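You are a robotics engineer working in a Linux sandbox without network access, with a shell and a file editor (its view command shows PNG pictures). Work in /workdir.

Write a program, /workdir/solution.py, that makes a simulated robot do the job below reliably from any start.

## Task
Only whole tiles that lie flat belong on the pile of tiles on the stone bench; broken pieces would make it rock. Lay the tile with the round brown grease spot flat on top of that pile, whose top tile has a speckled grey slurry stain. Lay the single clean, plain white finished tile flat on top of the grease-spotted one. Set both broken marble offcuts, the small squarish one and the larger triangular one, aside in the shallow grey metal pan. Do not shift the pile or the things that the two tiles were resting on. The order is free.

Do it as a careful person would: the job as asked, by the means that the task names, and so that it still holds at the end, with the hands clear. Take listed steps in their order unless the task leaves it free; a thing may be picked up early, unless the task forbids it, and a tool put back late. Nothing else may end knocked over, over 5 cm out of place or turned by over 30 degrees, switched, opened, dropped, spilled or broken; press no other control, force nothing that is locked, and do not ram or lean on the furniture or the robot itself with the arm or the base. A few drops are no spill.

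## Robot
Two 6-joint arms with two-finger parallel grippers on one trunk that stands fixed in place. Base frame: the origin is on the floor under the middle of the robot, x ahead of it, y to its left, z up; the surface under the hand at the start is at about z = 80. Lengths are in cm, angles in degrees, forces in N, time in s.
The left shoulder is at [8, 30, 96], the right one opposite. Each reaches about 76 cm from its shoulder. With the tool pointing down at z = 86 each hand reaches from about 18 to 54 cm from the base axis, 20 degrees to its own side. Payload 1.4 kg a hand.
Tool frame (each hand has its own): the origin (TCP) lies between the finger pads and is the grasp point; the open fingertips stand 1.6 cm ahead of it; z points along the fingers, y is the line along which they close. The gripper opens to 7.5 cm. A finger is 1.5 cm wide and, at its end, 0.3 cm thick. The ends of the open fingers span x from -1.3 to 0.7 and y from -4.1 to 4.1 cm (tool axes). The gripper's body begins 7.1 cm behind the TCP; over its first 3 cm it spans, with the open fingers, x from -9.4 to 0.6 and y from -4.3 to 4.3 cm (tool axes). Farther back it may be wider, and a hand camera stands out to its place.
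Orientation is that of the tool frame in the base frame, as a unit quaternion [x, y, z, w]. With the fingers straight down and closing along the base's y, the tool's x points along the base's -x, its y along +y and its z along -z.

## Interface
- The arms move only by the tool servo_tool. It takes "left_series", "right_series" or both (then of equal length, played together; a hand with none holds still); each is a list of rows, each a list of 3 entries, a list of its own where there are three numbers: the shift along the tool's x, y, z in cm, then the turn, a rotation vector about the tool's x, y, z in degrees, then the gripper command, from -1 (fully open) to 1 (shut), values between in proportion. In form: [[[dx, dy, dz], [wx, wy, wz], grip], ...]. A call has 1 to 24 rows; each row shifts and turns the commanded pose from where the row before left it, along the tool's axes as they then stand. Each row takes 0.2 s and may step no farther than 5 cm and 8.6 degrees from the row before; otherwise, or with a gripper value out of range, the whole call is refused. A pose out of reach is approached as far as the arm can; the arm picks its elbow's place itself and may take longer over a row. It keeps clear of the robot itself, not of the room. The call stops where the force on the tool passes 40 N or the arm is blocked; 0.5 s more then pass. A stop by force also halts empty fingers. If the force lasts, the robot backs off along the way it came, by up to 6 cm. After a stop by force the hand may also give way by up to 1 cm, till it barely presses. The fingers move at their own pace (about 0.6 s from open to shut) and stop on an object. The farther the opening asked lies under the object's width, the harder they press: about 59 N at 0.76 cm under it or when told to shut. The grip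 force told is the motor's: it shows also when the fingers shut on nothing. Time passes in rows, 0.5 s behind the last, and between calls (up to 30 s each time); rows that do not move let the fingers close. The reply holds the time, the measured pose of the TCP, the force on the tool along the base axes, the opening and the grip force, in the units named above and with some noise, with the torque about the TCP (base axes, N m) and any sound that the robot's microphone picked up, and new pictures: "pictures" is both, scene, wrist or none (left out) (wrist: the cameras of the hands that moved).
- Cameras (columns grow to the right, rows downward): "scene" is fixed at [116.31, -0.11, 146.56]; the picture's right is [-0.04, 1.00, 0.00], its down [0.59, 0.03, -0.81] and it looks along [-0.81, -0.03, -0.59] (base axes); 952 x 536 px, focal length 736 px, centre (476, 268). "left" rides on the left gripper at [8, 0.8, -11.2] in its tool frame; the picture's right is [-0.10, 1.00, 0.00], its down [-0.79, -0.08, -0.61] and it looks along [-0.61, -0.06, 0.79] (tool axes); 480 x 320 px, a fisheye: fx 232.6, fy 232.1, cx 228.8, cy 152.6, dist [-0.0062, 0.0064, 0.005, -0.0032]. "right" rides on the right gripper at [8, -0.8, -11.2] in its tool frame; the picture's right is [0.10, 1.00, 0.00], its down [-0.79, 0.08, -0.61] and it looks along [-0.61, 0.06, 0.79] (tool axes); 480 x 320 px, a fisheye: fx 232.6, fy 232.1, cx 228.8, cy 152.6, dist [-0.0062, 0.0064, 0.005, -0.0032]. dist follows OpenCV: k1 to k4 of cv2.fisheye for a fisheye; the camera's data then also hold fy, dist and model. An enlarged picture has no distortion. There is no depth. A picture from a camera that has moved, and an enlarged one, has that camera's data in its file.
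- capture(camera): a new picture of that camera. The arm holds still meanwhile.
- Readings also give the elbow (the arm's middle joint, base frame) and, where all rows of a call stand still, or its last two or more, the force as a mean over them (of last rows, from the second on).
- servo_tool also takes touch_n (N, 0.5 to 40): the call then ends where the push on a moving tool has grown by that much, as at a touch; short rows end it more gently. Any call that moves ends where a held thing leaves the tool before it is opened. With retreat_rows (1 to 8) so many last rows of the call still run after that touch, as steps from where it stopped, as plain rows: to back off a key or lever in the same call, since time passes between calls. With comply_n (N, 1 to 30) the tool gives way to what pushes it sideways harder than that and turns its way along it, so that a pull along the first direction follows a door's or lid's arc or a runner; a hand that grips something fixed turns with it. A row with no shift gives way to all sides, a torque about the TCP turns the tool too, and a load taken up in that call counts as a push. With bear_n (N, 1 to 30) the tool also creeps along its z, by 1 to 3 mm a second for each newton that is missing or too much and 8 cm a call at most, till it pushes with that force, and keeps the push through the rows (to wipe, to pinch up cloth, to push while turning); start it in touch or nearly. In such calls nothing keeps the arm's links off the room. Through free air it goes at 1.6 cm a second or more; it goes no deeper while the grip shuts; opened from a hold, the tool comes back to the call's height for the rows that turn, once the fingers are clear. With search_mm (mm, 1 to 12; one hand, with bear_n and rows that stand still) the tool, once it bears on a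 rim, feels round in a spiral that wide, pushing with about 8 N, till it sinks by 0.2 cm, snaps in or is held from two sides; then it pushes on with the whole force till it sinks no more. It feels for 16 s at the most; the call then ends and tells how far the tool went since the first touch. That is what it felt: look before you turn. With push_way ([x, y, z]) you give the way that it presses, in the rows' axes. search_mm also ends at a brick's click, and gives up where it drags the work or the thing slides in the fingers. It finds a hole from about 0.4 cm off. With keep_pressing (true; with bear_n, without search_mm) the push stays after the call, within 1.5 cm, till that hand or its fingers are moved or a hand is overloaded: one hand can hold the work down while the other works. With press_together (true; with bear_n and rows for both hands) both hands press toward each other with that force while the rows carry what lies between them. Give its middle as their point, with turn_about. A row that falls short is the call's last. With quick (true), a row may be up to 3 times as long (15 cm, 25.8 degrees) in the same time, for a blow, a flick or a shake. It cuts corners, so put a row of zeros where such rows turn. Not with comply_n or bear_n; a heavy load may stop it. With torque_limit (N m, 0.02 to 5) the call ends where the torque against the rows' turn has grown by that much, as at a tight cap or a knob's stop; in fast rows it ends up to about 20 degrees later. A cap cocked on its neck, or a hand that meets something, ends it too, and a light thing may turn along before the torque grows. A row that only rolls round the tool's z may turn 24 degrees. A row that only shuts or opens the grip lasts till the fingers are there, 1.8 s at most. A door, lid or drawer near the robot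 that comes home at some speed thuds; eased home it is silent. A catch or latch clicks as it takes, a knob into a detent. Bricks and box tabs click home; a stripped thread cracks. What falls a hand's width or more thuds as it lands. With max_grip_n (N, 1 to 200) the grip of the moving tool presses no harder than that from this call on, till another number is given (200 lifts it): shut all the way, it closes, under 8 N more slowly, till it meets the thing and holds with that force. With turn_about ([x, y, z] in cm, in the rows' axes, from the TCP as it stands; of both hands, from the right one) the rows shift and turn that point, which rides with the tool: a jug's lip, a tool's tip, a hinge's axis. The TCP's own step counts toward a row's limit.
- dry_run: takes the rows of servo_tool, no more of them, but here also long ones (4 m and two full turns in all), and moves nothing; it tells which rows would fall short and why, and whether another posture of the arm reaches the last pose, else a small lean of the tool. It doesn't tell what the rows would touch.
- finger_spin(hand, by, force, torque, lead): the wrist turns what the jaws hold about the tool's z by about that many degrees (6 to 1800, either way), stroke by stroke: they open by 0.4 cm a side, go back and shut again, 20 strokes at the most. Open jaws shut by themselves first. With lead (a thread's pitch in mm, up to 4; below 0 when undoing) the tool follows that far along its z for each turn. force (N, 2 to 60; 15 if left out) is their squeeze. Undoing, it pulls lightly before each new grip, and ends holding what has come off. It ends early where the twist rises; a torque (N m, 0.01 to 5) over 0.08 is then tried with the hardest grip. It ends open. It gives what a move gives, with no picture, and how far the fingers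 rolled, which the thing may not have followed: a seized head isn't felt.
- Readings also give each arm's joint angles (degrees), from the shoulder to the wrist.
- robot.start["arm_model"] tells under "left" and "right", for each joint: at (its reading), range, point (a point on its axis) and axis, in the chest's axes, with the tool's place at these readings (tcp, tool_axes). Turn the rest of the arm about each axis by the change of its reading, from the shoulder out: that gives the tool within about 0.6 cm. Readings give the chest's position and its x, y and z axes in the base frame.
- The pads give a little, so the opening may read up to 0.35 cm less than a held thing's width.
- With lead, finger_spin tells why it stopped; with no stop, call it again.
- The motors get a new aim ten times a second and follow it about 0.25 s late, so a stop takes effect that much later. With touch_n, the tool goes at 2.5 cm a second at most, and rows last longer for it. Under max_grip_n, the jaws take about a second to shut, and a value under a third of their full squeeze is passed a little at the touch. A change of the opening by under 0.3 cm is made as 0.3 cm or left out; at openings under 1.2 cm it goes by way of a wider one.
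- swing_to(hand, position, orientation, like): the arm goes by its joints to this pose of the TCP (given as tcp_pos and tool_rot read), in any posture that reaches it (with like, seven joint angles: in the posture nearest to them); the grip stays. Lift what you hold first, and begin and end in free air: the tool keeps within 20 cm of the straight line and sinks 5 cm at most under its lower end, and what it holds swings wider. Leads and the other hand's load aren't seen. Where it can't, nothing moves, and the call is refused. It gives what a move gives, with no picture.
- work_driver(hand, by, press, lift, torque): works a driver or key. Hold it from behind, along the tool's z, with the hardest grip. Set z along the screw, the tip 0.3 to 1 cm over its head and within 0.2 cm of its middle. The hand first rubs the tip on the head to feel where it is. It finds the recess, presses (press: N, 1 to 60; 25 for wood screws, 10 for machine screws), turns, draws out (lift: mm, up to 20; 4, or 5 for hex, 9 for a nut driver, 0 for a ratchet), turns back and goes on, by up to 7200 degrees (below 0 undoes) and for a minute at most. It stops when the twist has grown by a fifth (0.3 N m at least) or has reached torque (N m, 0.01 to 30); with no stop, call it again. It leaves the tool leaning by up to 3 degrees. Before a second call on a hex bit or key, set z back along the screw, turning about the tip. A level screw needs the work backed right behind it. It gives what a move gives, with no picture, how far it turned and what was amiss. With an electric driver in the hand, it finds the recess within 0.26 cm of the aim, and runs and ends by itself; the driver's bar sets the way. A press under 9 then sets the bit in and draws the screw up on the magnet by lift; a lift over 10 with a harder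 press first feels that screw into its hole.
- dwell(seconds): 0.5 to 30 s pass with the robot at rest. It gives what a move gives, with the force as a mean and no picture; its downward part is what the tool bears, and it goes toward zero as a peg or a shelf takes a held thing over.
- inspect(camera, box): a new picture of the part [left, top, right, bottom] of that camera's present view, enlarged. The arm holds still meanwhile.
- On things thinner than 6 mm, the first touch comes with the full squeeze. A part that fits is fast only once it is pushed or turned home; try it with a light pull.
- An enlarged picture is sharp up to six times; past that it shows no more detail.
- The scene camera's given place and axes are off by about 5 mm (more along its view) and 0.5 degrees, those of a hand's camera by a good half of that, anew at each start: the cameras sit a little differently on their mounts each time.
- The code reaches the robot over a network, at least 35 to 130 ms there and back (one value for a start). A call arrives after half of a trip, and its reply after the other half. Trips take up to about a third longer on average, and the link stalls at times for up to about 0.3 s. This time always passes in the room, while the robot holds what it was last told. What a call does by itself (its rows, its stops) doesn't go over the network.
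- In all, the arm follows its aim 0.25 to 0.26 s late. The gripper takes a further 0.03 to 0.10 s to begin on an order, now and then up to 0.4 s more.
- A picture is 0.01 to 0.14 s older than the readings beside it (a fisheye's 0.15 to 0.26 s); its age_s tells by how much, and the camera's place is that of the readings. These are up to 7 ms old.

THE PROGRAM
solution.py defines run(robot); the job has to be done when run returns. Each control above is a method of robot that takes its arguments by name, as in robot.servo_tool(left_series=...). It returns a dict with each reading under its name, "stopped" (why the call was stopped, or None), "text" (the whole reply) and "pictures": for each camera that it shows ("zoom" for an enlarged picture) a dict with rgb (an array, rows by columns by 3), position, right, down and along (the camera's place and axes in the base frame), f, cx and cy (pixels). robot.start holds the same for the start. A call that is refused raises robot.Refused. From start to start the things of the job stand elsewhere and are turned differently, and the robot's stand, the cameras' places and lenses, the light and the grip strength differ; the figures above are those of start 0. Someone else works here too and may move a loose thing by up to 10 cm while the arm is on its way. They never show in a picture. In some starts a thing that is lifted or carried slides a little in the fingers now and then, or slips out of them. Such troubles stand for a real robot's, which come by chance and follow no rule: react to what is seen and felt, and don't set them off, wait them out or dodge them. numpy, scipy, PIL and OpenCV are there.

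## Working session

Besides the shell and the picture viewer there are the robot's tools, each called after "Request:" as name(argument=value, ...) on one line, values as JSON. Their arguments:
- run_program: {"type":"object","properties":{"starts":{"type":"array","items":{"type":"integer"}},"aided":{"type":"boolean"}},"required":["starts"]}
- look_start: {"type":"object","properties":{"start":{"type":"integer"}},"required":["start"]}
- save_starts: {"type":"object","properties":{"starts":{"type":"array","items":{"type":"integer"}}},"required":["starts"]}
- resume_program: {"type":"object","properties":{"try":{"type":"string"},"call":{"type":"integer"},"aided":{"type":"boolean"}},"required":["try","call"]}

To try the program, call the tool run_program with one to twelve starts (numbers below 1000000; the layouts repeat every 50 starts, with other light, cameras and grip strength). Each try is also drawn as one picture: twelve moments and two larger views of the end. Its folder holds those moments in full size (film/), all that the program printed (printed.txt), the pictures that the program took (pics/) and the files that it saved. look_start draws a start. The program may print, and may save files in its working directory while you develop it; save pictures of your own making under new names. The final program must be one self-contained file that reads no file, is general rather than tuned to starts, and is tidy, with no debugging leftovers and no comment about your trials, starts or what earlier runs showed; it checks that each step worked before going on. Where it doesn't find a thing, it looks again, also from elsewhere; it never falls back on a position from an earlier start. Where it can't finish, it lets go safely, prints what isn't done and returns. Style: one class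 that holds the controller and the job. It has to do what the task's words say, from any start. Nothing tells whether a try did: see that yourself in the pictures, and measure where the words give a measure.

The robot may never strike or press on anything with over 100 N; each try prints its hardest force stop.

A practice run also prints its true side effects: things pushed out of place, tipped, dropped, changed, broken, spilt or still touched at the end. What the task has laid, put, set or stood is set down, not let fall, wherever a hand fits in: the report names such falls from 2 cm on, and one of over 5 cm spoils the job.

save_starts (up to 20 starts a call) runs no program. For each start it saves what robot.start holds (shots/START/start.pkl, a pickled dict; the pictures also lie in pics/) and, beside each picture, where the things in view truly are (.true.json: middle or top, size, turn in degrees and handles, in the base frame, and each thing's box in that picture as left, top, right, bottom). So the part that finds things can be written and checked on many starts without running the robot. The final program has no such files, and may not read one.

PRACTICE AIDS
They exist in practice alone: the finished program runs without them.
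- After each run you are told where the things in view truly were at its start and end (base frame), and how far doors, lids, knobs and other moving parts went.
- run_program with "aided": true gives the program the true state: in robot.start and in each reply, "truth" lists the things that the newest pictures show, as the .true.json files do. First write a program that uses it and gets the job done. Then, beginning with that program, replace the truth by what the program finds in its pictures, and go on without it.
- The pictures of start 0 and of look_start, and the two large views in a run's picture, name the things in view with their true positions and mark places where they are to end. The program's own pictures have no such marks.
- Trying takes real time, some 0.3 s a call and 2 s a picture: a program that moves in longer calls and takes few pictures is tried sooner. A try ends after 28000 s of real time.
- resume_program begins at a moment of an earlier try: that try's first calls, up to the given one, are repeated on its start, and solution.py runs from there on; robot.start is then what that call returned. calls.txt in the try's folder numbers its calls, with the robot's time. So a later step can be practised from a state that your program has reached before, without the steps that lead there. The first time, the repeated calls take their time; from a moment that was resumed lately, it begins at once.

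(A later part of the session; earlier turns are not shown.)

```bash
cd /workdir; cat src/00_head.py src/10_kin.py src/20_est.py
```

```text
"""Lay two whole tiles on the pile and set two offcuts aside in the pan.

The tiles are wider than the jaws, so each is pinched by its faces where it overhangs
its support, laid on the pile with the pinched end overhanging, and pushed flush.
The offcuts are picked up from above.

One Kalman filter holds the places of all things and the errors of the arms and cameras;
every picture updates it by matching the things' edges.  Lengths are in cm, angles in
degrees, and a pose is a 4 x 4 matrix in the base frame.
"""
from collections import Counter
from functools import reduce
from itertools import product
from types import SimpleNamespace as Record

import cv2
import numpy as np
from scipy.ndimage import gaussian_filter, gaussian_filter1d, map_coordinates, maximum_filter, maximum_filter1d
from scipy.spatial import ConvexHull
from scipy.spatial.transform import Rotation

HANDS = ("left", "right")
SIDES = {"left": 1, "right": -1}
JOINTS = [0, 1, 3, 4, 5, 6]
UP = np.array([0.0, 0.0, 1.0])
BENCH = 80.0
SLAB = 1.0
OPEN = 7.5
ROW = (4.9, 8.5)


def rectangle(length, width):
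    return np.array([[1, 1], [-1, 1], [-1, -1], [1, -1]]) * [length / 2, width / 2]


# Outlines run anticlockwise about a thing's origin, which is the middle of its top face.
TILE = rectangle(15.0, 12.0)
PAN = rectangle(16.7, 12.7)
PAN_HEIGHT, PAN_FLOOR, PAN_WALL = 2.2, 0.2, 0.4
RACK = rectangle(15.0, 16.4)
WHEEL = 5.0 * np.array([[np.cos(a), np.sin(a)] for a in np.arange(24) * np.pi / 12])
OFFCUTS = {
    "triangular offcut": np.array([[-4.68, -1.63], [5.22, -1.63], [-0.54, 3.26]]),
    "small offcut": np.array([[-1.71, -1.23], [1.96, -1.23], [1.47, 1.62], [-1.99, 0.78]]),
}
TILES = ("grease-spotted tile", "finished tile")
TILE_MASS, OFFCUT_MASS = 0.49, 0.05
TIPS = np.arange(0, 15.1, 2.5)
RUN_UP = 2.5
NARROW = 1.4
TRUNK = (rectangle(22.0, 90.0), 0.0, 93.0)
UNSURVEYED = (rectangle(60.0, 120.0) + [65, 0], BENCH, BENCH + 15)

# The part of the bench that is searched for loose things, and the places (with yaw and pitch)
# from which the left hand looks over it; the right hand's are their mirror images.
WITHIN_REACH = (20, 64, -54, 46)
TILE_REGION = (28, 84, -50, 56)
OUTLOOKS = [((44, 20, 28), -10, 62), ((37, 9, 23), -25, 79), ((34, 30, 21), 0, 85), ((30, 44, 22), 30, 75)]

# The score from which a match counts as that offcut; small outlines are more easily mimicked.
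LIKENESS = {"triangular offcut": 0.68, "small offcut": 0.83}

# The share of a thing's visible edges that must be found for it to count as seen.
FOUND = 0.55

# How often the job may be taken up anew, in all and for any one thing.
ATTEMPTS, PATIENCE = 30, 8

# A finger is a wedge-shaped plate.  By tool z: its far edge in x, and its thickness.
FINGER_Z = [-6.7, -4.9, -4.4, -3.6, -1.0, 1.6]
FINGER_X = [-9.4, -9.4, -7.0, -5.5, -3.0, -0.55]
FINGER_THICK = [2.3, 2.3, 2.0, 1.6, 0.7, 0.3]
FINGER_EDGE = 0.6
FINGER_TIP = 1.6

# Degrees that each joint's motor yields per N m, and by which friction holds the joint back.
SOFTNESS = np.array([0.72, 0.72, 0.72, 5.7, 5.7, 5.7])
FRICTION = np.array([0.15, 0.55, 0.35, 0.2, 0.2, 0.2])

# Standard deviations that the filter starts with.
ARM_DOUBT = [1.5] * 6 + [0.1, 0.15, 0.4, 0.5, 0.8] + [0.6] * 3 + [0.7] * 3 + [0.15] * 3
ARM_GIVE = [0.05, 0.05, 0.5, 0.7, 0.5]
DRIFT_DOUBT = [0.15] * 3 + [0.3] * 3
MOUNT_DOUBT = [0.25] * 3 + [0.3] * 3
SCENE_DOUBT = [0.7] * 3 + [0.5] * 3


# ------------------------------------------------------------------ geometry

def turn(vector):
    """Rotation matrices of rotation vectors."""
    vector = np.array(vector, float)
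    matrix = Rotation.from_rotvec(vector.reshape(-1, 3), degrees=True).as_matrix()
    return matrix.reshape(vector.shape + (3,))


def pose(position=(0, 0, 0), rotation=np.eye(3)):
    position, rotation = np.asarray(position, float), np.asarray(rotation)
    result = np.zeros(np.broadcast_shapes(position.shape[:-1], rotation.shape[:-2]) + (4, 4))
    result[..., :3, :3], result[..., :3, 3], result[..., 3, 3] = rotation, position, 1.0
    return result


def hand_pose(position, yaw, pitch, roll=0):
    """A tool that points to the yaw and dips by the pitch; unrolled, its jaws close sideways."""
    yaw, pitch, roll = (np.array(angle)[..., None] for angle in (yaw, pitch, roll))
    return pose(position, turn(yaw * UP) @ turn((90 + pitch) * [0, 1, 0]) @ turn(roll * UP))


def place(poses):
    return poses[..., :3, 3]


def axes(poses):
    return poses[..., :3, :3]


def heading(poses):
    return np.degrees(np.arctan2(poses[..., 1, 0], poses[..., 0, 0]))


def apply(poses, points):
    return points @ np.swapaxes(axes(poses), -1, -2) + place(poses)[..., None, :]


def shifted(poses, shift):
    return pose(place(poses) + shift, axes(poses))


def nudged(poses, step):
    """Poses shifted and turned about their own origins by six-vectors in base axes."""
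    return pose(place(poses) + step[..., :3], turn(step[..., 3:]) @ axes(poses))


def levelled(where):
    """A tile's pose laid level, with its x axis pointing away from the robot."""
    return pose(place(where), turn(((heading(where) + 90) % 180 - 90) * UP))


def leaned(where, limit):
    """A slab's axes, turned the shortest way until it slopes by no more than the limit."""
    normal = where[:3, 2] * np.copysign(1, where[2, 2])
    slope = np.degrees(np.arctan2(norm(normal[:2]), normal[2]))
    return turn(max(slope - limit, 0) * unit(np.cross(normal, UP))) @ axes(where)


def tipped(where, pivot, angle):
    """A tile's pose with the near end raised about a line on its underside, at x = pivot."""
    hinge = pose([pivot, 0, -SLAB])
    return where @ hinge @ pose(rotation=turn([0, angle, 0])) @ np.linalg.inv(hinge)


def step_between(start, end):
    """The six-vector by which start must be nudged to become end."""
    rotation = axes(end) @ np.swapaxes(axes(start), -1, -2)
    vector = Rotation.from_matrix(rotation.reshape(-1, 3, 3)).as_rotvec(degrees=True)
    return np.concatenate([place(end) - place(start), vector.reshape(rotation.shape[:-1])], -1)


def lever(arm):
    """How a nudge of one pose moves another that rides on it at the given offset."""
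    matrix = np.eye(6)
    matrix[:3, 3:] = np.radians(np.cross(np.eye(3), arm)).T
    return matrix


def norm(vectors):
    return np.linalg.norm(vectors, axis=-1)


def unit(vectors):
    return vectors / (norm(vectors)[..., None] + 1e-9)


def at_height(outline, z):
    return np.concatenate([outline, np.full(outline.shape[:-1] + (1,), float(z))], -1)


def slab_corners(outline):
    return np.concatenate([at_height(outline, 0), at_height(outline, -SLAB)])


def grounded(outline, poses):
    """A slab's poses, raised or lowered until its lowest corner is on the bench."""
    return shifted(poses, (BENCH - apply(poses, slab_corners(outline))[..., 2:].min(-2)) * UP)


def around(where, reach):
    """The square region about a pose, as its bounds in x and y."""
    x, y, _ = place(where)
    return x - reach, x + reach, y - reach, y + reach


def outward(outline):
    """Outward normals of an outline's sides."""
    sides = unit(np.roll(outline, -1, 0) - outline)
    return np.stack([sides[:, 1], -sides[:, 0]], -1)


def outside(outline, points):
    """How far points lie outside a convex outline; below zero inside."""
    x, y = np.moveaxis(points[..., :2], -1, 0).copy()
    return reduce(np.maximum, (normal[0] * x + normal[1] * y - normal @ corner
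                               for corner, normal in zip(outline, outward(outline))))


def distance(solid, points):
    """Signed distance of points from an upright prism (outline, bottom, top)."""
    outline, bottom, top = solid
    beside = outside(outline, points)
    over = np.maximum(points[..., 2] - top, bottom - points[..., 2])
    return (np.hypot(np.maximum(beside, 0), np.maximum(over, 0))
            + np.minimum(np.maximum(beside, over), 0))


def pixels(picture, camera, points):
    """Where points show in a picture taken from the camera pose."""
    local = (points - place(camera)) @ axes(camera)
    if "dist" in picture:
        radius = norm(local[..., :2]) + 1e-9
        angle = np.arctan2(radius, local[..., 2])
        bend = 1 + sum(k * angle ** (2 * i + 2) for i, k in enumerate(picture["dist"]))
        scale = np.where(angle < 1.08, angle * bend, 9.0) / radius
    else:
        scale = 1 / np.maximum(local[..., 2], 1e-3)
    focal = [picture["f"], picture.get("fy", picture["f"])]
    return local[..., :2] * scale[..., None] * focal + [picture["cx"] - 0.5, picture["cy"] - 0.5]


def in_frame(image, spots, border=3):
    return ((spots > border) & (spots < np.array(image.shape[1::-1]) - 1 - border)).all(-1)


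def sample(image, spots):
    return map_coordinates(image, [spots[..., 1], spots[..., 0]], order=1, mode="nearest")


class Setback(Exception):
    """A step did not work out and has to be tried anew."""


class TileJob:
    """The controller of both arms and the job that they do."""

    def __init__(self, robot):
        self.robot = robot
        self.reply = robot.start
        self.random = np.random.default_rng(0)
        self.state, self.doubt = np.zeros(0), np.zeros((0, 0))
        self.scene_slot = self.new_slot(SCENE_DOUBT)
        self.scene = robot.start["pictures"]["scene"]
        self.arms = {hand: self.describe_arm(hand) for hand in HANDS}
        self.things = {}
        self.last_places = {}
        self.stains = {}
        self.stacked = []
        self.setbacks = Counter()

    @property
    def top(self):
        """The name of the pile's uppermost tile that lies flush."""
        return ("pile", *self.stacked)[-1]

    # -------------------------------------------------------------- kinematics

    def describe_arm(self, hand):
        """An arm's geometry and its camera's mount, with room in the filter for their errors."""
        start = self.robot.start
        model = start["arm_model"][hand]
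        chest = pose(start["chest position"], np.transpose(start["chest axes"]))
        arm = Record(
            at=np.array(model["at"])[JOINTS],
            limits=np.array(model["range"])[JOINTS],
            points=apply(chest, np.array(model["point"])[JOINTS]),
            axes=unit(np.array(model["axis"])[JOINTS] @ axes(chest).T),
            tool=chest @ pose(model["tcp"], Rotation.from_matrix(
                np.transpose(model["tool_axes"])).as_matrix()),
            slot=self.new_slot(ARM_DOUBT + DRIFT_DOUBT),
            mount_slot=self.new_slot(MOUNT_DOUBT),
            opening=OPEN, load=None, borne=0.0, lead=np.zeros(6), seen_at=self.reading(hand))
        self.state[arm.slot[6:11]] = ARM_GIVE
        reach = np.linalg.lstsq(np.c_[arm.axes[4], -arm.axes[5]],
                                arm.points[5] - arm.points[4], rcond=None)[0]
        wrist = arm.points[4] + reach[0] * arm.axes[4]
        arm.wrist = (wrist - place(arm.tool)) @ axes(arm.tool)
        arm.links = norm(np.diff([*arm.points[1:4], wrist], axis=0))
        pointing = arm.tool[:3, 2]
        arm.signs = np.sign([arm.axes[0, 2], 1, 1, 1,
                             arm.axes[4] @ np.cross(pointing, arm.axes[1]),
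                             arm.axes[5] @ pointing])
        arm.zero = arm.at - arm.signs * self.link_angles(arm, arm.tool)
        arm.mount = np.linalg.inv(self.reading(hand)) @ self.stated_camera(start["pictures"][hand])
        return arm

    @staticmethod
    def link_angles(arm, tools):
        """Closed-form angles between the links; not a number where out of reach."""
        wrist = place(tools) + axes(tools) @ arm.wrist - arm.points[0]
        swing = np.arctan2(wrist[..., 1], wrist[..., 0])
        ahead = np.stack([np.cos(swing), np.sin(swing), 0 * swing], -1)
        side = np.cross(UP, ahead)
        along_side = np.einsum("...i,...ij->...j", side, axes(tools))
        pitch = np.arctan2((tools[..., :3, 2] * ahead).sum(-1), tools[..., 2, 2])
        pitch = (pitch + np.pi / 2) % (2 * np.pi) - np.pi / 2
        upper, fore, last = arm.links
        shoulder = arm.points[1] - arm.points[0]
        out = norm(wrist[..., :2]) - norm(shoulder[:2]) - last * np.sin(pitch)
        high = wrist[..., 2] - shoulder[2] - last * np.cos(pitch)
        cosine = (out ** 2 + high ** 2 - upper ** 2 - fore ** 2) / (2 * upper * fore)
        elbow = np.arccos(np.where(np.abs(cosine) < 1, cosine, np.nan))
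        lift = np.arctan2(out, high) - np.arctan2(fore * np.sin(elbow), upper + fore * np.cos(elbow))
        return np.degrees(np.stack([
            swing, lift, elbow, pitch - lift - elbow,
            np.arcsin(np.clip(along_side[..., 2], -1, 1)),
            np.arctan2(along_side[..., 0], along_side[..., 1])], -1))

    def joints_for(self, hand, tools):
        arm = self.arms[hand]
        return arm.zero + arm.signs * self.link_angles(arm, tools)

    def forward(self, hand, joints):
        """Tool poses, and the joints' points and axes, at these joint angles."""
        arm = self.arms[hand]
        moved, points, directions = pose(np.zeros(joints.shape[:-1] + (3,))), [], []
        for i, (point, axis) in enumerate(zip(arm.points, arm.axes)):
            points.append(axes(moved) @ point + place(moved))
            directions.append(axes(moved) @ axis)
            rotation = turn(axis * (joints[..., i:i + 1] - arm.at[i]))
            moved = moved @ pose(point - rotation @ point, rotation)
        return moved @ arm.tool, np.stack(points, -2), np.stack(directions, -2)

    def leeway(self, hand, tools, tiles=None):
        """Degrees that the joints have to spare when the hand is truly at these poses, also
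        while they bear tiles at the given poses."""
        low, high = self.arms[hand].limits.T + [[0, 0, 28, 0, 12, 0], [0, 0, 0, 0, -12, 0]]
        readings = self.to_reading(hand, tools)
        aims = [self.joints_for(hand, readings)]
        if tiles is not None:
            aims.append(aims[0] - SOFTNESS * self.strains(hand, readings, (TILE_MASS, place(tiles)))[2])
        return np.nan_to_num(np.minimum(aims - low, high - aims).min((0, -1)), nan=-90)

    def stretch(self, hand, tools):
        """A cost for reaching far out, where the joints' friction and give tell most."""
        return 0.07 * np.maximum(norm((place(tools) - self.arms[hand].points[0])[..., :2]) - 52, 0) ** 2

    # -------------------------------------------------------------- readings and their errors

    def reading(self, hand):
        rotation = Rotation.from_quat(self.reply[hand + "_tool_rot"]).as_matrix()
        return pose(self.reply[hand + "_tcp_pos"], rotation)

    def width(self, hand):
        return self.reply[hand + "_width"]

    def strains(self, hand, tools, burden=None):
        """How a degree at each joint nudges the tool, and the joints' torques in N m from the
        arm's own weight and from its load or a supposed burden (mass, centre)."""
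        arm = self.arms[hand]
        joints = self.joints_for(hand, tools)
        _, points, directions = self.forward(hand, np.where(np.isnan(joints), arm.at, joints))
        swings = np.radians(np.cross(directions, place(tools)[..., None, :] - points))
< truncated lines 362-427 >
...       slot = self.things[name].slot if name in self.things else self.new_slot(deviations)
        thing = Record(name=name, kind=kind, outline=outline, height=height, pose=where,
                       slot=slot, mass=mass, holder=None, fallen=False)
        self.things[name] = thing
        self.set_doubt(thing, deviations)
        return thing

    def forget(self, name):
        """Give up a thing's pose, but keep it in mind as a place to search."""
        if name in self.things:
            self.last_places[name] = self.things.pop(name).pose

    def where(self, thing):
        return thing.pose if thing.holder is None else self.tool(thing.holder) @ thing.pose

    def age_drift(self, hand):
        """The farther an arm has moved, the less is known of its drift."""
        arm, now = self.arms[hand], self.reading(hand)
        step = step_between(arm.seen_at, now)
        keep = np.exp(-(norm(step[:3]) + 0.3 * norm(step[3:]) + 0.5) / 25)
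        drift = arm.slot[-6:]
        self.state[drift] *= keep
        self.doubt[drift] *= keep
        self.doubt[:, drift] *= keep
        self.doubt[drift, drift] += (1 - keep ** 2) * np.square(DRIFT_DOUBT)
        arm.seen_at = now

    def hand_gain(self, hand, point):
        """How the filter's state nudges a pose that rides on the hand at this point."""
        gain = np.zeros((6, len(self.state)))
        reading = self.reading(hand)
        gain[:, self.arms[hand].slot] = lever(point - place(reading)) @ self.error_basis(hand, reading)
        return gain

    def thing_gain(self, thing):
        if thing.holder is None:
            gain, frame = np.zeros((6, len(self.state))), np.eye(3)
        else:
            gain = self.hand_gain(thing.holder, place(self.where(thing)))
            frame = axes(self.tool(thing.holder))
        gain[:, thing.slot] = np.kron(np.eye(2), frame)
        return gain

    @staticmethod
    def stated_camera(picture):
        frame = np.transpose([picture["right"], picture["down"], picture["along"]])
        return pose(picture["position"], Rotation.from_matrix(frame).as_matrix())

    def camera(self, source):
        """Where a camera truly is."""
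        if source == "scene":
            return nudged(self.stated_camera(self.scene), self.state[self.scene_slot])
        arm = self.arms[source]
        return self.tool(source) @ nudged(arm.mount, self.state[arm.mount_slot])

    def camera_gain(self, source):
        if source == "scene":
            gain = np.zeros((6, len(self.state)))
            gain[:, self.scene_slot] = np.eye(6)
        else:
            gain = self.hand_gain(source, place(self.camera(source)))
            gain[:, self.arms[source].mount_slot] = np.kron(np.eye(2), axes(self.tool(source)))
        return gain

    def correct(self, change):
        """Add a change to the state; the things' shares go straight into their poses."""
        self.state = self.state + change
        for thing in self.things.values():
            thing.pose = nudged(thing.pose, self.state[thing.slot])
            self.state[thing.slot] = 0

    # -------------------------------------------------------------- matching edges

    def view(self, source, picture):
        """A picture as channels in which the edges of each kind of thing have about unit contrast."""
        rgb = cv2.GaussianBlur(picture["rgb"].astype(np.float32), (0, 0), 0.6)
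        grey = rgb.mean(2)
        tint = np.median(rgb[..., 2]) / np.median(rgb[..., 0])
        wood, shade = (tint * rgb[..., 0] - rgb[..., 2]) / (grey + 25), np.log(grey + 10)
        channels = {"marble": grey / 35, "offcut": shade / 0.35, "pan": shade / 0.12, "rim": shade / 0.12,
                    "rack": np.minimum(wood, 0.35) / 0.1, "wheel": -grey / 14}
        return self.refresh(Record(source=source, picture=picture, reply=self.reply,
                                   rgb=rgb, grey=grey, channels=channels))

    def refresh(self, view):
        """Note in a view where its camera and the arms now are."""
        view.camera = self.camera(view.source)
        view.arms = {hand: self.arm_balls(hand, self.tool(hand), self.width(hand)) for hand in HANDS}
        return view

    def edges(self, thing, eye):
        """The edges of a thing that show from the eye, as start, end and a direction that
        points to the edge's outer side, in the thing's own axes."""
        top, foot = at_height(thing.outline, 0), at_height(thing.outline, -thing.height)
        normals = at_height(outward(thing.outline), 0)
        facing = ((eye - top) * normals).sum(1) > 0
        found = []
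        for i, normal in enumerate(normals):
            j = (i + 1) % len(top)
            if thing.kind != "wheel" and eye[2] > 0.5 and not (thing.kind == "rack" and facing[i]):
                found.append((top[i], top[j], normal))
            if facing[i] and thing.height <= SLAB:
                found.append((foot[i], foot[j], -UP))
                if eye[2] <= 0.5:
                    found.append((top[i], top[j], UP))
            if facing[i] != facing[j] and thing.kind in ("rack", "wheel"):
                found.append((top[j], foot[j] + 1.2 * UP, normals[j if facing[i] else i]))
        return found

    def edge_points(self, view, thing):
        """Points along a thing's edges that nothing hides, each with its edge's directions."""
        where = self.where(thing)
        rows = []
        for start, end, out in self.edges(thing, place(np.linalg.inv(where) @ view.camera)):
            count = int(np.clip(norm(end - start) * 2, 8, 20))
            rows += [(start + share * (end - start), unit(end - start), out)
                     for share in np.linspace(0.08, 0.92, count)]
        rows = np.array(rows).reshape(-1, 3, 3)
        return rows[self.visible(view, apply(where, rows[:, 0]), thing)]

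    def visible(self, view, points, own=None):
        """Which points lie in the picture with no arm and no other thing in front of them."""
        if len(points) > 3000:
            return np.concatenate([self.visible(view, part, own) for part in np.array_split(points, 2)])
        eye = place(view.camera)
        rays, reach = unit(eye - points), norm(eye - points)
        path = points[:, None] + np.geomspace(0.5, 24, 22)[:, None] * rays[:, None]
        within = np.geomspace(0.5, 24, 22) < reach[:, None]
        result = ~in_frame(view.grey, pixels(view.picture, view.camera, points))
        for thing in self.things.values():
            if thing is not own and thing.kind != "pan":
                result |= ((distance(self.prism(thing), path) < 0.02) & within).any(1)
        for hand, (centres, radii) in view.arms.items():
            offsets = centres - eye
            radii = np.where(norm(offsets) < radii + 5, 0, radii + (0.55 if hand == view.source else 1.2))
            depth = -rays @ offsets.T
            miss = np.square(offsets).sum(1) - np.square(depth)
            result |= ((miss < radii ** 2) & (depth > 0) & (depth < reach[:, None])).any(1)
        return ~result

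    def edge_profiles(self, view, camera, poses, seen, offsets):
        """For each edge point: the contrast at pixel offsets across the edge, and how
        nudges of the camera and of the things move the point across it."""
        profiles, slopes, scales = [], [], []
        for k, (where, (thing, rows)) in enumerate(zip(poses, seen)):
            points = apply(where, rows[:, 0])
            spots = pixels(view.picture, camera, points)
            motion = np.stack([pixels(view.picture, camera, points + 0.01 * axis) - spots
                               for axis in np.eye(3)], 1) / 0.01
            along, out = (np.einsum("ni,nij->nj", rows[:, i] @ axes(where).T, motion) for i in (1, 2))
            across = unit(along[:, ::-1] * [1, -1])
            across *= np.sign((across * out).sum(1))[:, None]
            push = np.einsum("nij,nj->ni", motion, across)
            slope = np.zeros((len(points), 6 + 6 * len(seen)))
            slope[:, :6] = -np.c_[push, np.radians(np.cross(points - place(camera), push))]
            slope[:, 6 + 6 * k:12 + 6 * k] = np.c_[push, np.radians(np.cross(points - place(where), push))]
            line = spots[:, None] + offsets[:, None] * across[:, None]
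            image = view.channels[thing.kind]
            inner = sample(image, line - across[:, None])
            profile = inner - sample(image, line + across[:, None])
            if thing.kind in ("marble", "offcut"):
                lit = (rows[:, 2, 2:] == 0) & (not thing.fallen)
                profile = np.where(lit, profile * np.clip(inner - 2.6, 0, 1), np.abs(profile))
            profiles.append(profile * in_frame(image, line, 1))
            slopes.append(slope)
            scales.append(norm(push))
        return np.concatenate(profiles), np.concatenate(slopes), np.concatenate(scales)

    def best_guess(self, merit, offsets, slopes):
        """Anneal over the filter's uncertainty for the nudges that put most points on edges."""
        _, strength, directions = np.linalg.svd(slopes, full_matrices=False)
        directions = directions[strength > 0.3 * np.sqrt(len(slopes))]
        if not len(directions):
            return np.zeros(slopes.shape[1])
        slopes = slopes @ directions.T
        pitch = offsets[1] - offsets[0]
        crowd = self.random.normal(0, 1.2, (3000, len(directions)))
        crowd[0] = 0
        rows = np.arange(len(slopes))
        for blur in np.geomspace(max(offsets[-1] / 10, 1.0), 0.7, 7):
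            soft = gaussian_filter1d(maximum_filter1d(merit, int(blur / pitch) | 1, axis=1),
                                     blur / pitch, axis=1, mode="constant")
            soft[:, [0, -1]] = 0
            index = np.clip((crowd @ slopes.T - offsets[0]) / pitch + 0.5, 0, len(offsets) - 1).astype(int)
            score = soft[rows, index].sum(1) / 4 - np.square(crowd).sum(1) / 2
            best = crowd[np.argsort(-score)[:60]]
            spread = np.linalg.inv(np.eye(len(directions)) + slopes.T @ slopes / (len(rows) * blur ** 2))
            jumps = self.random.multivariate_normal(np.zeros(len(spread)), spread * 0.4, 1500)
            pairs = best[self.random.integers(60, size=(3, 1500))]
            crowd = np.r_[best, pairs[0] + 0.5 * (pairs[1] - pairs[2]) * (np.arange(1500) % 2)[:, None] + jumps]
        return best[0] @ directions

    def match(self, view, things):
        """Fit the things' edges to a picture.  Gives the fit and, by name, the share of each
        thing's visible edges that was found."""
        camera = view.camera
        seen = [(thing, self.edge_points(view, thing)) for thing in things]
        seen = [(thing, rows) for thing, rows in seen if len(rows) >= 8]
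        if not seen:
            return None, {}
        poses = [self.where(thing) for thing, _ in seen]
        gain = np.concatenate([self.camera_gain(view.source)] + [self.thing_gain(t) for t, _ in seen])
        root = np.linalg.cholesky(gain @ self.doubt @ gain.T + 1e-6 * np.eye(len(gain)))

        def profiles_at(guess, offsets):
            steps = (root @ guess).reshape(-1, 6)
            profiles, slopes, scales = self.edge_profiles(
                view, nudged(camera, steps[0]), nudged(np.array(poses), steps[1:]), seen, offsets)
            return profiles, slopes @ root, scales

        guess = np.zeros(len(gain))
        reach = np.clip(3.5 * norm(profiles_at(guess, np.zeros(1))[1]).max(), 5, 90)
        offsets = np.arange(-reach, reach, 0.5)
        profiles, slopes, _ = profiles_at(guess, offsets)
        worth = np.concatenate([np.where(rows[:, 2, 2] < 0, 0.4, 1.0) for _, rows in seen])
        guess = self.best_guess(worth[:, None] * np.tanh(np.maximum(profiles - 0.1, 0)), offsets, slopes)
        slack = np.concatenate([np.full(len(rows), 0.12 if thing.kind in ("rack", "wheel") else 0.03)
                                for thing, rows in seen])
        for window in (5.0, 3.5, 2.5, 2.0, 2.0):
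            offsets = np.arange(-window, window + 0.01, 0.125)
            profiles, slopes, scales = profiles_at(guess, offsets)
            peaks = (profiles[:, 1:-1] >= profiles[:, :-2]) & (profiles[:, 1:-1] > profiles[:, 2:])
            merit = peaks * np.tanh(profiles[:, 1:-1]) * np.exp(-np.square(offsets[1:-1] / window))
            index = merit.argmax(1)
            miss = offsets[index + 1]
            found = (merit.max(1) > 0) & (profiles[np.arange(len(miss)), index + 1] > 0.3)
            noise = np.hypot(0.35, slack * scales)
            change = np.zeros(len(guess))
            for _ in range(4):
                rest = miss - slopes @ change
                weight = found / (1 + np.square(rest / (noise * window / 1.5))) / (8 * noise ** 2)
                information = np.eye(len(guess)) + (slopes.T * weight) @ slopes
                change = np.linalg.solve(information, (slopes.T * weight) @ miss - guess)
            guess = guess + change
        found &= np.abs(miss - slopes @ change) < np.maximum(2 * noise, 1.0)
        shares = {}
        for (thing, rows), hits in zip(seen, np.split(found, np.cumsum([len(r) for _, r in seen]))):
            level = rows[:, 2, 2] == 0
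            shares[thing.name] = max(hits.mean(), hits[level].mean() if level.sum() >= 12 else 0)
        return Record(gain=gain, root=root, guess=guess, information=information), shares

    def observe(self, view, things, need=FOUND):
        """Update the filter with those of the things that the picture shows where they are
        expected.  Gives, by name, the share of edges found; hidden things are left out."""
        if view.source != "scene":
            self.age_drift(view.source)
        self.refresh(view)
        result, things = {}, list(things)
        while things:
            fit, shares = self.match(view, things)
            result.update(shares)
            if not shares:
                break
            worst = min(shares, key=shares.get)
            if shares[worst] >= need:
                link = self.doubt @ np.linalg.solve(fit.root, fit.gain).T
                self.doubt -= link @ (np.eye(len(fit.guess)) - np.linalg.inv(fit.information)) @ link.T
                self.correct(link @ fit.guess)
                self.refresh(view)
                break
            things = [thing for thing in things if thing.name != worst]
        return result

    def take_in(self, view):
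        """Observe all that a picture shows: the tiles together, then each other thing by itself."""
        covered = ("pile", *self.stacked)[:-1]
        things = [thing for name, thing in self.things.items() if name != "pan" and name not in covered]
        tiles = [thing for thing in things if thing.name in ("pile", *TILES) and thing.holder is None]
        shares = self.observe(view, tiles)
        for thing in things:
            if thing.name not in ("pile", *TILES) or thing.holder:
                shares.update(self.observe(view, [thing]))
        return shares
```

```bash
cd /workdir; sed -n 92,142p src/10_kin.py; sed -n 1,30p src/20_est.py
```

```text
    def strains(self, hand, tools, burden=None):
        """How a degree at each joint nudges the tool, and the joints' torques in N m from the
        arm's own weight and from its load or a supposed burden (mass, centre)."""
        arm = self.arms[hand]
        joints = self.joints_for(hand, tools)
        _, points, directions = self.forward(hand, np.where(np.isnan(joints), arm.at, joints))
        swings = np.radians(np.cross(directions, place(tools)[..., None, :] - points))

        def torques(link, mass, centre):
            moments = np.cross(centre[..., None, :] - points, -0.0981 * mass * UP)
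            return (moments * directions).sum(-1) * (np.arange(6) <= link)

        own = (torques(1, 1.5, points[..., 1:3, :].mean(-2)) + torques(2, 1.0, points[..., 2:4, :].mean(-2))
               + torques(3, 0.9, place(tools @ pose(arm.wrist)))
               + torques(5, 0.7, place(tools @ pose([-4.4, 0, -8.5]))))
        if burden is None and arm.load:
            burden = arm.borne * arm.load.mass, place(tools @ arm.load.pose)
        load = torques(5, *burden) if burden else 0 * own
        return np.concatenate([swings, directions], -1), own, load

    def error_basis(self, hand, tools):
        """How each of an arm's error terms nudges the tool: joint offsets, give under weight,
        the place of the arm's foot, the place of the TCP and a slow drift."""
        swings, own, load = self.strains(hand, tools)
        eye = np.broadcast_to(np.eye(3), axes(tools).shape)
        shifts, turns = np.concatenate([eye, 0 * eye], -1), np.concatenate([0 * eye, eye], -1)
        span = place(tools)[..., None, :] - self.arms[hand].points[0]
        foot = np.concatenate([np.radians(np.cross(eye, span)), eye], -1)
        tip = np.concatenate([np.swapaxes(axes(tools), -1, -2), 0 * eye], -1)
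        give = (swings * (own + load)[..., None])[..., 1:, :]
        return np.swapaxes(np.concatenate([swings, give, shifts, foot, tip, shifts, turns], -2), -1, -2)

    def to_command(self, hand, tools, leads=0):
        """Where to aim so that the soft joints bring a loaded hand to these readings, with the
        joints' aims running ahead by the leads."""
        swings, _, load = self.strains(hand, tools)
        return nudged(tools, (swings * (leads - load * SOFTNESS)[..., None]).sum(-2))

    def to_true(self, hand, tools):
        return nudged(tools, self.error_basis(hand, tools) @ self.state[self.arms[hand].slot])

    def to_reading(self, hand, tools, rounds=1):
        guess = tools
        for _ in range(rounds):
            guess = nudged(tools, -self.error_basis(hand, guess) @ self.state[self.arms[hand].slot])
        return guess

    def tool(self, hand):
        """Where the hand truly is."""
        return self.to_true(hand, self.reading(hand))

    # -------------------------------------------------------------- the filter

    def new_slot(self, deviations):
        slot = len(self.state) + np.arange(len(deviations))
        self.state = np.pad(self.state, (0, len(slot)))
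        self.doubt = np.pad(self.doubt, (0, len(slot)))
        self.doubt[slot, slot] = np.square(deviations)
        return slot

    def set_doubt(self, thing, deviations):
        """Forget how well a thing's pose was known."""
        self.doubt[thing.slot], self.doubt[:, thing.slot] = 0, 0
        self.doubt[thing.slot, thing.slot] = np.square(deviations)

    def loosen(self, thing, deviations):
        """Allow that a thing has moved a little; a held one turns about the TCP."""
        gain = (lever(place(thing.pose)) if thing.holder else np.eye(6)) * deviations
        self.doubt[np.ix_(thing.slot, thing.slot)] += gain @ gain.T

    def add_thing(self, name, kind, outline, height, where, deviations, mass=0.0):
        """Note a thing as a prism under the outline; its kind tells how its edges look."""
        slot = self.things[name].slot if name in self.things else self.new_slot(deviations)
        thing = Record(name=name, kind=kind, outline=outline, height=height, pose=where,
                       slot=slot, mass=mass, holder=None, fallen=False)
        self.things[name] = thing
        self.set_doubt(thing, deviations)
        return thing

    def forget(self, name):
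        """Give up a thing's pose, but keep it in mind as a place to search."""
```

```bash
cd /workdir; cat src/40_space.py src/50_move.py
```

```text
    # -------------------------------------------------------------- free space

    def prism(self, thing):
        """The upright prism that a thing takes up, as outline, bottom and top."""
        where = self.where(thing)
        if thing.fallen:
            corners = apply(where, slab_corners(thing.outline))
            return corners[ConvexHull(corners[:, :2]).vertices, :2], corners[:, 2].min(), corners[:, 2].max()
        top = place(where)[2]
        return apply(where, at_height(thing.outline, 0))[:, :2], top - thing.height, top

    @staticmethod
    def rim(slab):
        """Points along the lower edges of a tile or offcut, in its own axes."""
        sides = np.roll(slab.outline, 1, 0) - slab.outline
        return at_height(np.concatenate([slab.outline + share * sides for share in np.arange(6) / 6]), -SLAB)

    @staticmethod
    def finger_points(opening):
        points = []
        for z in [*np.arange(FINGER_TIP, -5, -0.65), FINGER_Z[0]]:
            spread = np.linspace(FINGER_EDGE, np.interp(z, FINGER_Z, FINGER_X), 3 + int(FINGER_TIP - z))
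            depth = opening / 2 + np.array([0, np.interp(z, FINGER_Z, FINGER_THICK)])
            points += [[x, side * y, z] for x, y, side in product(spread, depth, (-1, 1))]
        return np.array(points)

    def arm_balls(self, hand, tools, opening):
        """The arm as balls (centres, radii); the fingers come first, as bare points."""
        fingers = self.finger_points(opening)
        rail = list(product(np.linspace(-8.4, -0.4, 5), np.linspace(-3.2, 3.2, 5), [-8.0]))
        barrel = [[-4.4, 0, z] for z in (-11, -14, -17, -20)]
        stalk = [[x, 0, -11.4] for x in (0, 2, 4, 6)] + [place(self.arms[hand].mount)]
        local = np.concatenate([fingers, rail, barrel, [[-8.2, 0, -10]], stalk])
        radii = [0.0] * len(fingers) + [1.3] * len(rail) + [3.3] * 4 + [2.0] + [0.8] * 4 + [1.9]
        joints = self.joints_for(hand, tools)
        _, points, _ = self.forward(hand, np.where(np.isnan(joints), self.arms[hand].at, joints))
        shares = np.linspace(0, 0.8, 5)[:, None]
        links = [points[..., i:i + 1, :] * (1 - shares) + points[..., i + 1:i + 2, :] * shares for i in (1, 2)]
        centres = np.concatenate([apply(tools, local), links[0][..., 2:, :], links[1], points[..., 3:5, :]], -2)
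        return centres, np.array(radii + [4.5] * 8 + [4.0] * 2)

    def solids(self, skip):
        """Prisms for the robot's trunk and for the things that stand on the bench."""
        found = [TRUNK] if "pile" in self.things else [TRUNK, UNSURVEYED]
        for thing in self.things.values():
            if thing.holder is not None or thing.name in skip:
                continue
            outline, bottom, top = self.prism(thing)
            middle = outline.mean(0)
            if thing.kind == "pan":
                outer, inner = (middle + scale * (outline - middle) for scale in (1.03, 0.92))
                found += [(np.array([outer[i - 1], outer[i], inner[i], inner[i - 1]]), bottom, top)
                          for i in range(4)]
            else:
                found.append((outline, bottom, top))
            if thing.kind == "rack":
                found.append((middle + 1.08 * (outline - middle), bottom, bottom + 2))
        return found

    def room(self, points, skip=()):
        """How far points lie from the trunk and from the things on the bench."""
        return reduce(np.minimum, (distance(solid, points) for solid in self.solids(skip)))

    def clearance(self, hand, tools, opening, skip=(), load=None):
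        """How far the arm and its load stay from everything but the things to skip, with the
        hand at these poses and the other one, if empty, at rest.  The fingers are allowed
        closer than the rest of the arm."""
        centres, radii = self.arm_balls(hand, tools, opening)
        bulky = radii > 0
        if load is not None:
            rim = self.rim(load)
            centres = np.concatenate([centres, apply(tools @ load.pose, rim)], -2)
            radii, bulky = np.pad(radii, (0, len(rim))), np.pad(bulky, (0, len(rim)))
        gaps = np.minimum(centres[..., 2] - BENCH + 1.5 * ~bulky, self.room(centres, skip))
        other = HANDS[1 - HANDS.index(hand)]
        balls, sizes = self.arm_balls(other, self.tool(other) if self.arms[other].load else self.rest_pose(other), OPEN)
        apart = norm(centres[..., bulky, None, :] - balls[sizes > 1.5]) - sizes[sizes > 1.5] - 6
        gaps[..., bulky] = np.minimum(gaps[..., bulky], apart.min(-1))
        return (gaps - radii - 0.4 * bulky).min(-1)

    # -------------------------------------------------------------- moving

    def call(self, control, **arguments):
        self.reply = {**self.reply, **getattr(self.robot, control)(**arguments)}
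        return self.reply

    def steer(self, hand, aims, **options):
        """Send the steps from each aim to the next.  False if the hand was stopped on the way."""
        sizes = norm(step_between(aims[:-1], aims[1:]).reshape(-1, 2, 3))
        aims = np.concatenate([aims[:1], *map(self.between, aims, aims[1:], (sizes / ROW).max(1).astype(int) + 1)])
        steps = step_between(aims[:-1], aims[1:]).reshape(-1, 2, 3) @ axes(aims[:-1])
        grip = float(np.clip(1 - 2 * self.arms[hand].opening / OPEN, -1, 1))
        rows = [[*step.tolist(), grip] for step in steps]
        for first in range(0, len(rows), 24):
            if self.call("servo_tool", **{hand + "_series": rows[first:first + 24]}, **options)["stopped"]:
                return False
        return True

    def send(self, hand, path, **options):
        """Lead the hand from its present reading through these.  Each joint's aim runs ahead by
        as much as friction holds it back, so it changes sides where the joint turns round."""
        arm, path = self.arms[hand], np.concatenate([self.reading(hand)[None], path])
        leads = [arm.lead]
        for change in np.nan_to_num(np.diff(self.joints_for(hand, path), axis=0)):
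            leads.append(np.clip(leads[-1] + 5 * change, -FRICTION, FRICTION))
        arm.lead = leads[-1]
        return self.steer(hand, self.to_command(hand, path, np.array(leads)), **options)

    def bear(self, hand, share):
        """Take up a share of the load's weight, or hand it over, without moving."""
        before = self.to_command(hand, self.reading(hand))
        self.arms[hand].borne = share
        after = self.to_command(hand, self.reading(hand))
        return self.steer(hand, np.concatenate([before[None], self.between(before, after, 5)]))

    def grip(self, hand, opening, steps=1):
        """Open or shut the fingers on the spot."""
        for value in np.linspace(self.width(hand), opening, steps + 1)[1:]:
            self.arms[hand].opening = value
            self.send(hand, np.array([self.reading(hand)] * 2))

    def shut(self, hand, width):
        """Close the fingers gently to a thing's width, and then squeeze with a single order;
        a small last step might be left out, and the grip would stay weak."""
        self.grip(hand, width, steps=max(1, int((self.width(hand) - width) / 0.6)))
        self.grip(hand, 0.0)

    @staticmethod
    def between(start, end, count):
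        return nudged(start, np.linspace(0, 1, count + 1)[1:, None] * step_between(start, end))

    def line(self, hand, goal, pace=2.0, settle=0, **options):
        """Move straight to a true pose, so many cm a row, and then work off the joints' lag."""
        goal = self.to_reading(hand, goal, 3)
        for attempt in range(settle + 1):
            step = step_between(self.reading(hand), goal)
            if attempt and norm(step[:3]) < 0.12 and norm(step[3:]) < 0.5:
                break
            count = int(max(norm(step[:3]), norm(step[3:]) / 2.5) / min(pace, 3.0)) + 1
            if not self.send(hand, self.between(self.reading(hand), goal, count), **options):
                return False
        return True

    def reach(self, hand, goal, pace=2.0, settle=0):
        if not self.line(hand, goal, pace, settle):
            raise Setback(f"the {hand} hand was stopped: {self.reply['stopped']}")

    def creep(self, hand, goal, pace, settle):
        """Move straight in short legs, each of which makes up for what the last one missed."""
        here = self.tool(hand)
        for leg in self.between(here, goal, int(norm(place(goal) - place(here)) / 1.6) + 1)[:-1]:
            self.reach(hand, leg, pace)
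        self.reach(hand, goal, pace, settle)

    def route(self, hand, goal, room):
        """Joint angles along the shortest way to a pose that keeps well clear of everything."""
        arm, here = self.arms[hand], self.tool(hand)
        opening = max(self.width(hand), arm.opening)

        def joints(tool):
            return self.joints_for(hand, self.to_reading(hand, tool, 3))

        def eased(tool):
            options = [shifted(tool, rise * UP - back * tool[:3, 2])
                       for rise, back in ((6, 0), (12, 0), (0, 6), (8, 6), (16, 6))]
            return [[]] + [[joints(option)] for option in options if self.leeway(hand, option) > 0]

        start, end = self.joints_for(hand, self.reading(hand)), joints(goal)
        if np.isnan(start).any():
            start = np.array(self.reply[hand + "_joint angles"])[JOINTS]
        middles = [[], [joints(self.rest_pose(hand))], [(start + end) / 2 - [0, 20, 10, -20, 0, 0]]]
        ways = [np.array([start, *first, *middle, *last, end])
                for first, middle, last in product(eased(here), middles, eased(goal))]
        ways.sort(key=lambda way: norm(np.diff(way, axis=0)).sum())
        need = np.minimum(self.clearance(hand, np.array([here, goal]), opening, load=arm.load) - 0.2, room)
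        best, best_spare = None, -1.0
        for way in ways:
            way = np.concatenate([np.linspace(a, b, int(np.abs(b - a).max() / 4) + 2)
                                  for a, b in zip(way, way[1:])])
            if np.isnan(way).any() or (way[1:] < arm.limits[:, 0] - 3).any() or (way[1:] > arm.limits[:, 1] + 3).any():
                continue
            tools = self.to_true(hand, self.forward(hand, way)[0])
            wanted = np.minimum(room, (need + 0.15 * norm(place(tools)[:, None] - place(tools)[[0, -1]])).min(1))
            spare = (self.clearance(hand, tools, opening, load=arm.load) - wanted).min()
            if spare > best_spare:
                best, best_spare = way, spare
            if spare >= 0:
                break
        if best is None:
            raise Setback(f"the {hand} hand finds no clear way")
        return best

    def travel(self, hand, goal, room=3.0, pace=3.2):
        """Bring the hand to a true pose through free air, by its joints."""
        way = self.route(hand, goal, room)
        fine = np.concatenate([np.linspace(a, b, 8, endpoint=False) for a, b in zip(way, way[1:])] + [way[-1:]])
        tools = self.forward(hand, fine)[0]
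        steps = step_between(tools[:-1], tools[1:])
        rows = np.cumsum(np.maximum(norm(steps[:, :3]), norm(steps[:, 3:]) / 2.2)) / pace
        marks = np.linspace(0, rows[-1], int(rows[-1]) + 2)[1:]
        path = tools[1:][np.minimum(np.searchsorted(rows, marks), len(rows) - 1)]
        if not self.send(hand, path):
            raise Setback(f"the {hand} hand was stopped: {self.reply['stopped']}")
        self.reach(hand, goal)

    def rest_pose(self, hand):
        return hand_pose([30, 44 * SIDES[hand], BENCH + 22], 30 * SIDES[hand], 75)

    def rest(self, hand):
        if norm(place(self.tool(hand)) - place(self.rest_pose(hand))) > 4:
            self.travel(hand, self.rest_pose(hand))

    def make_room_for(self, hand):
        other = HANDS[1 - HANDS.index(hand)]
        if self.arms[other].load is None:
            self.rest(other)

    # -------------------------------------------------------------- looking

    def capture(self, source):
        return self.view(source, self.call("capture", camera=source)["pictures"][source])

    def zoom_view(self, thing, margin=20):
        """An enlarged picture of the part of the scene camera's view that holds a thing."""
        spots = pixels(self.scene, self.camera("scene"), apply(self.where(thing), at_height(1.25 * thing.outline, 0)))
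        size = np.array(self.scene["rgb"].shape[1::-1])
        low, high = np.maximum(spots.min(0) - margin, 0), np.minimum(spots.max(0) + margin, size)
        if (high - low < 1.5 * margin).any():
            return None
        box = [int(edge) for edge in (*low, *high)]
        return self.view("scene", self.call("inspect", camera="scene", box=box)["pictures"]["zoom"])

    def look(self, hand):
        """Update the things, and the arm, from the hand's camera."""
        return self.take_in(self.capture(hand))

    def watch(self, things, need=FOUND):
        """Update each of the things from an enlarged scene picture."""
        shares = {}
        for thing in things:
            view = self.zoom_view(thing)
            shares.update(self.observe(view, [thing], need) if view else {})
        return shares

    def sight(self, hand, thing, close=False):
        """Make sure with the hand's camera, or else the scene's, that a thing is where it was or
        close to there.  From close by, the fingers and their shadow may hide much of it, and
        steep faces hardly stand out from the bench."""
        view = self.capture(hand)
        if self.take_in(view).get(thing.name, close) >= (0.3 if close else FOUND) or thing.fallen:
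            return
        if not close:
            self.loosen(thing, [1, 1, 0.05, 0, 0, 5])
            if self.observe(view, [thing], need=0.7).get(thing.name, 0) >= 0.7:
                return
        if self.watch([thing], need=0.7).get(thing.name, 0) < 0.7:
            raise Setback(f"the {thing.name} is not where it was")
        self.look(hand)

    def follow(self, hand, thing):
        """Look from so close that little of a thing may show; if hardly any does, it has gone."""
        if self.look(hand).get(thing.name, 1) < 0.2 and not thing.fallen:
            raise Setback(f"the {thing.name} is not where it was")

    def approach(self, thing, planner):
        """Bring a hand to where it sees a thing closely, until the plan made from there holds."""
        hand = None
        for _ in range(4):
            plan = planner(thing)
            step = step_between(self.tool(plan.hand), plan.path[0])
            if plan.hand == hand and norm(step[:3]) < 3 and norm(step[3:]) < 15:
                self.arms[hand].opening = plan.opening
                return plan
            hand = plan.hand
            self.make_room_for(hand)
            self.arms[hand].opening = plan.opening
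            self.travel(hand, plan.path[0])
            self.sight(hand, thing)
        return plan
```

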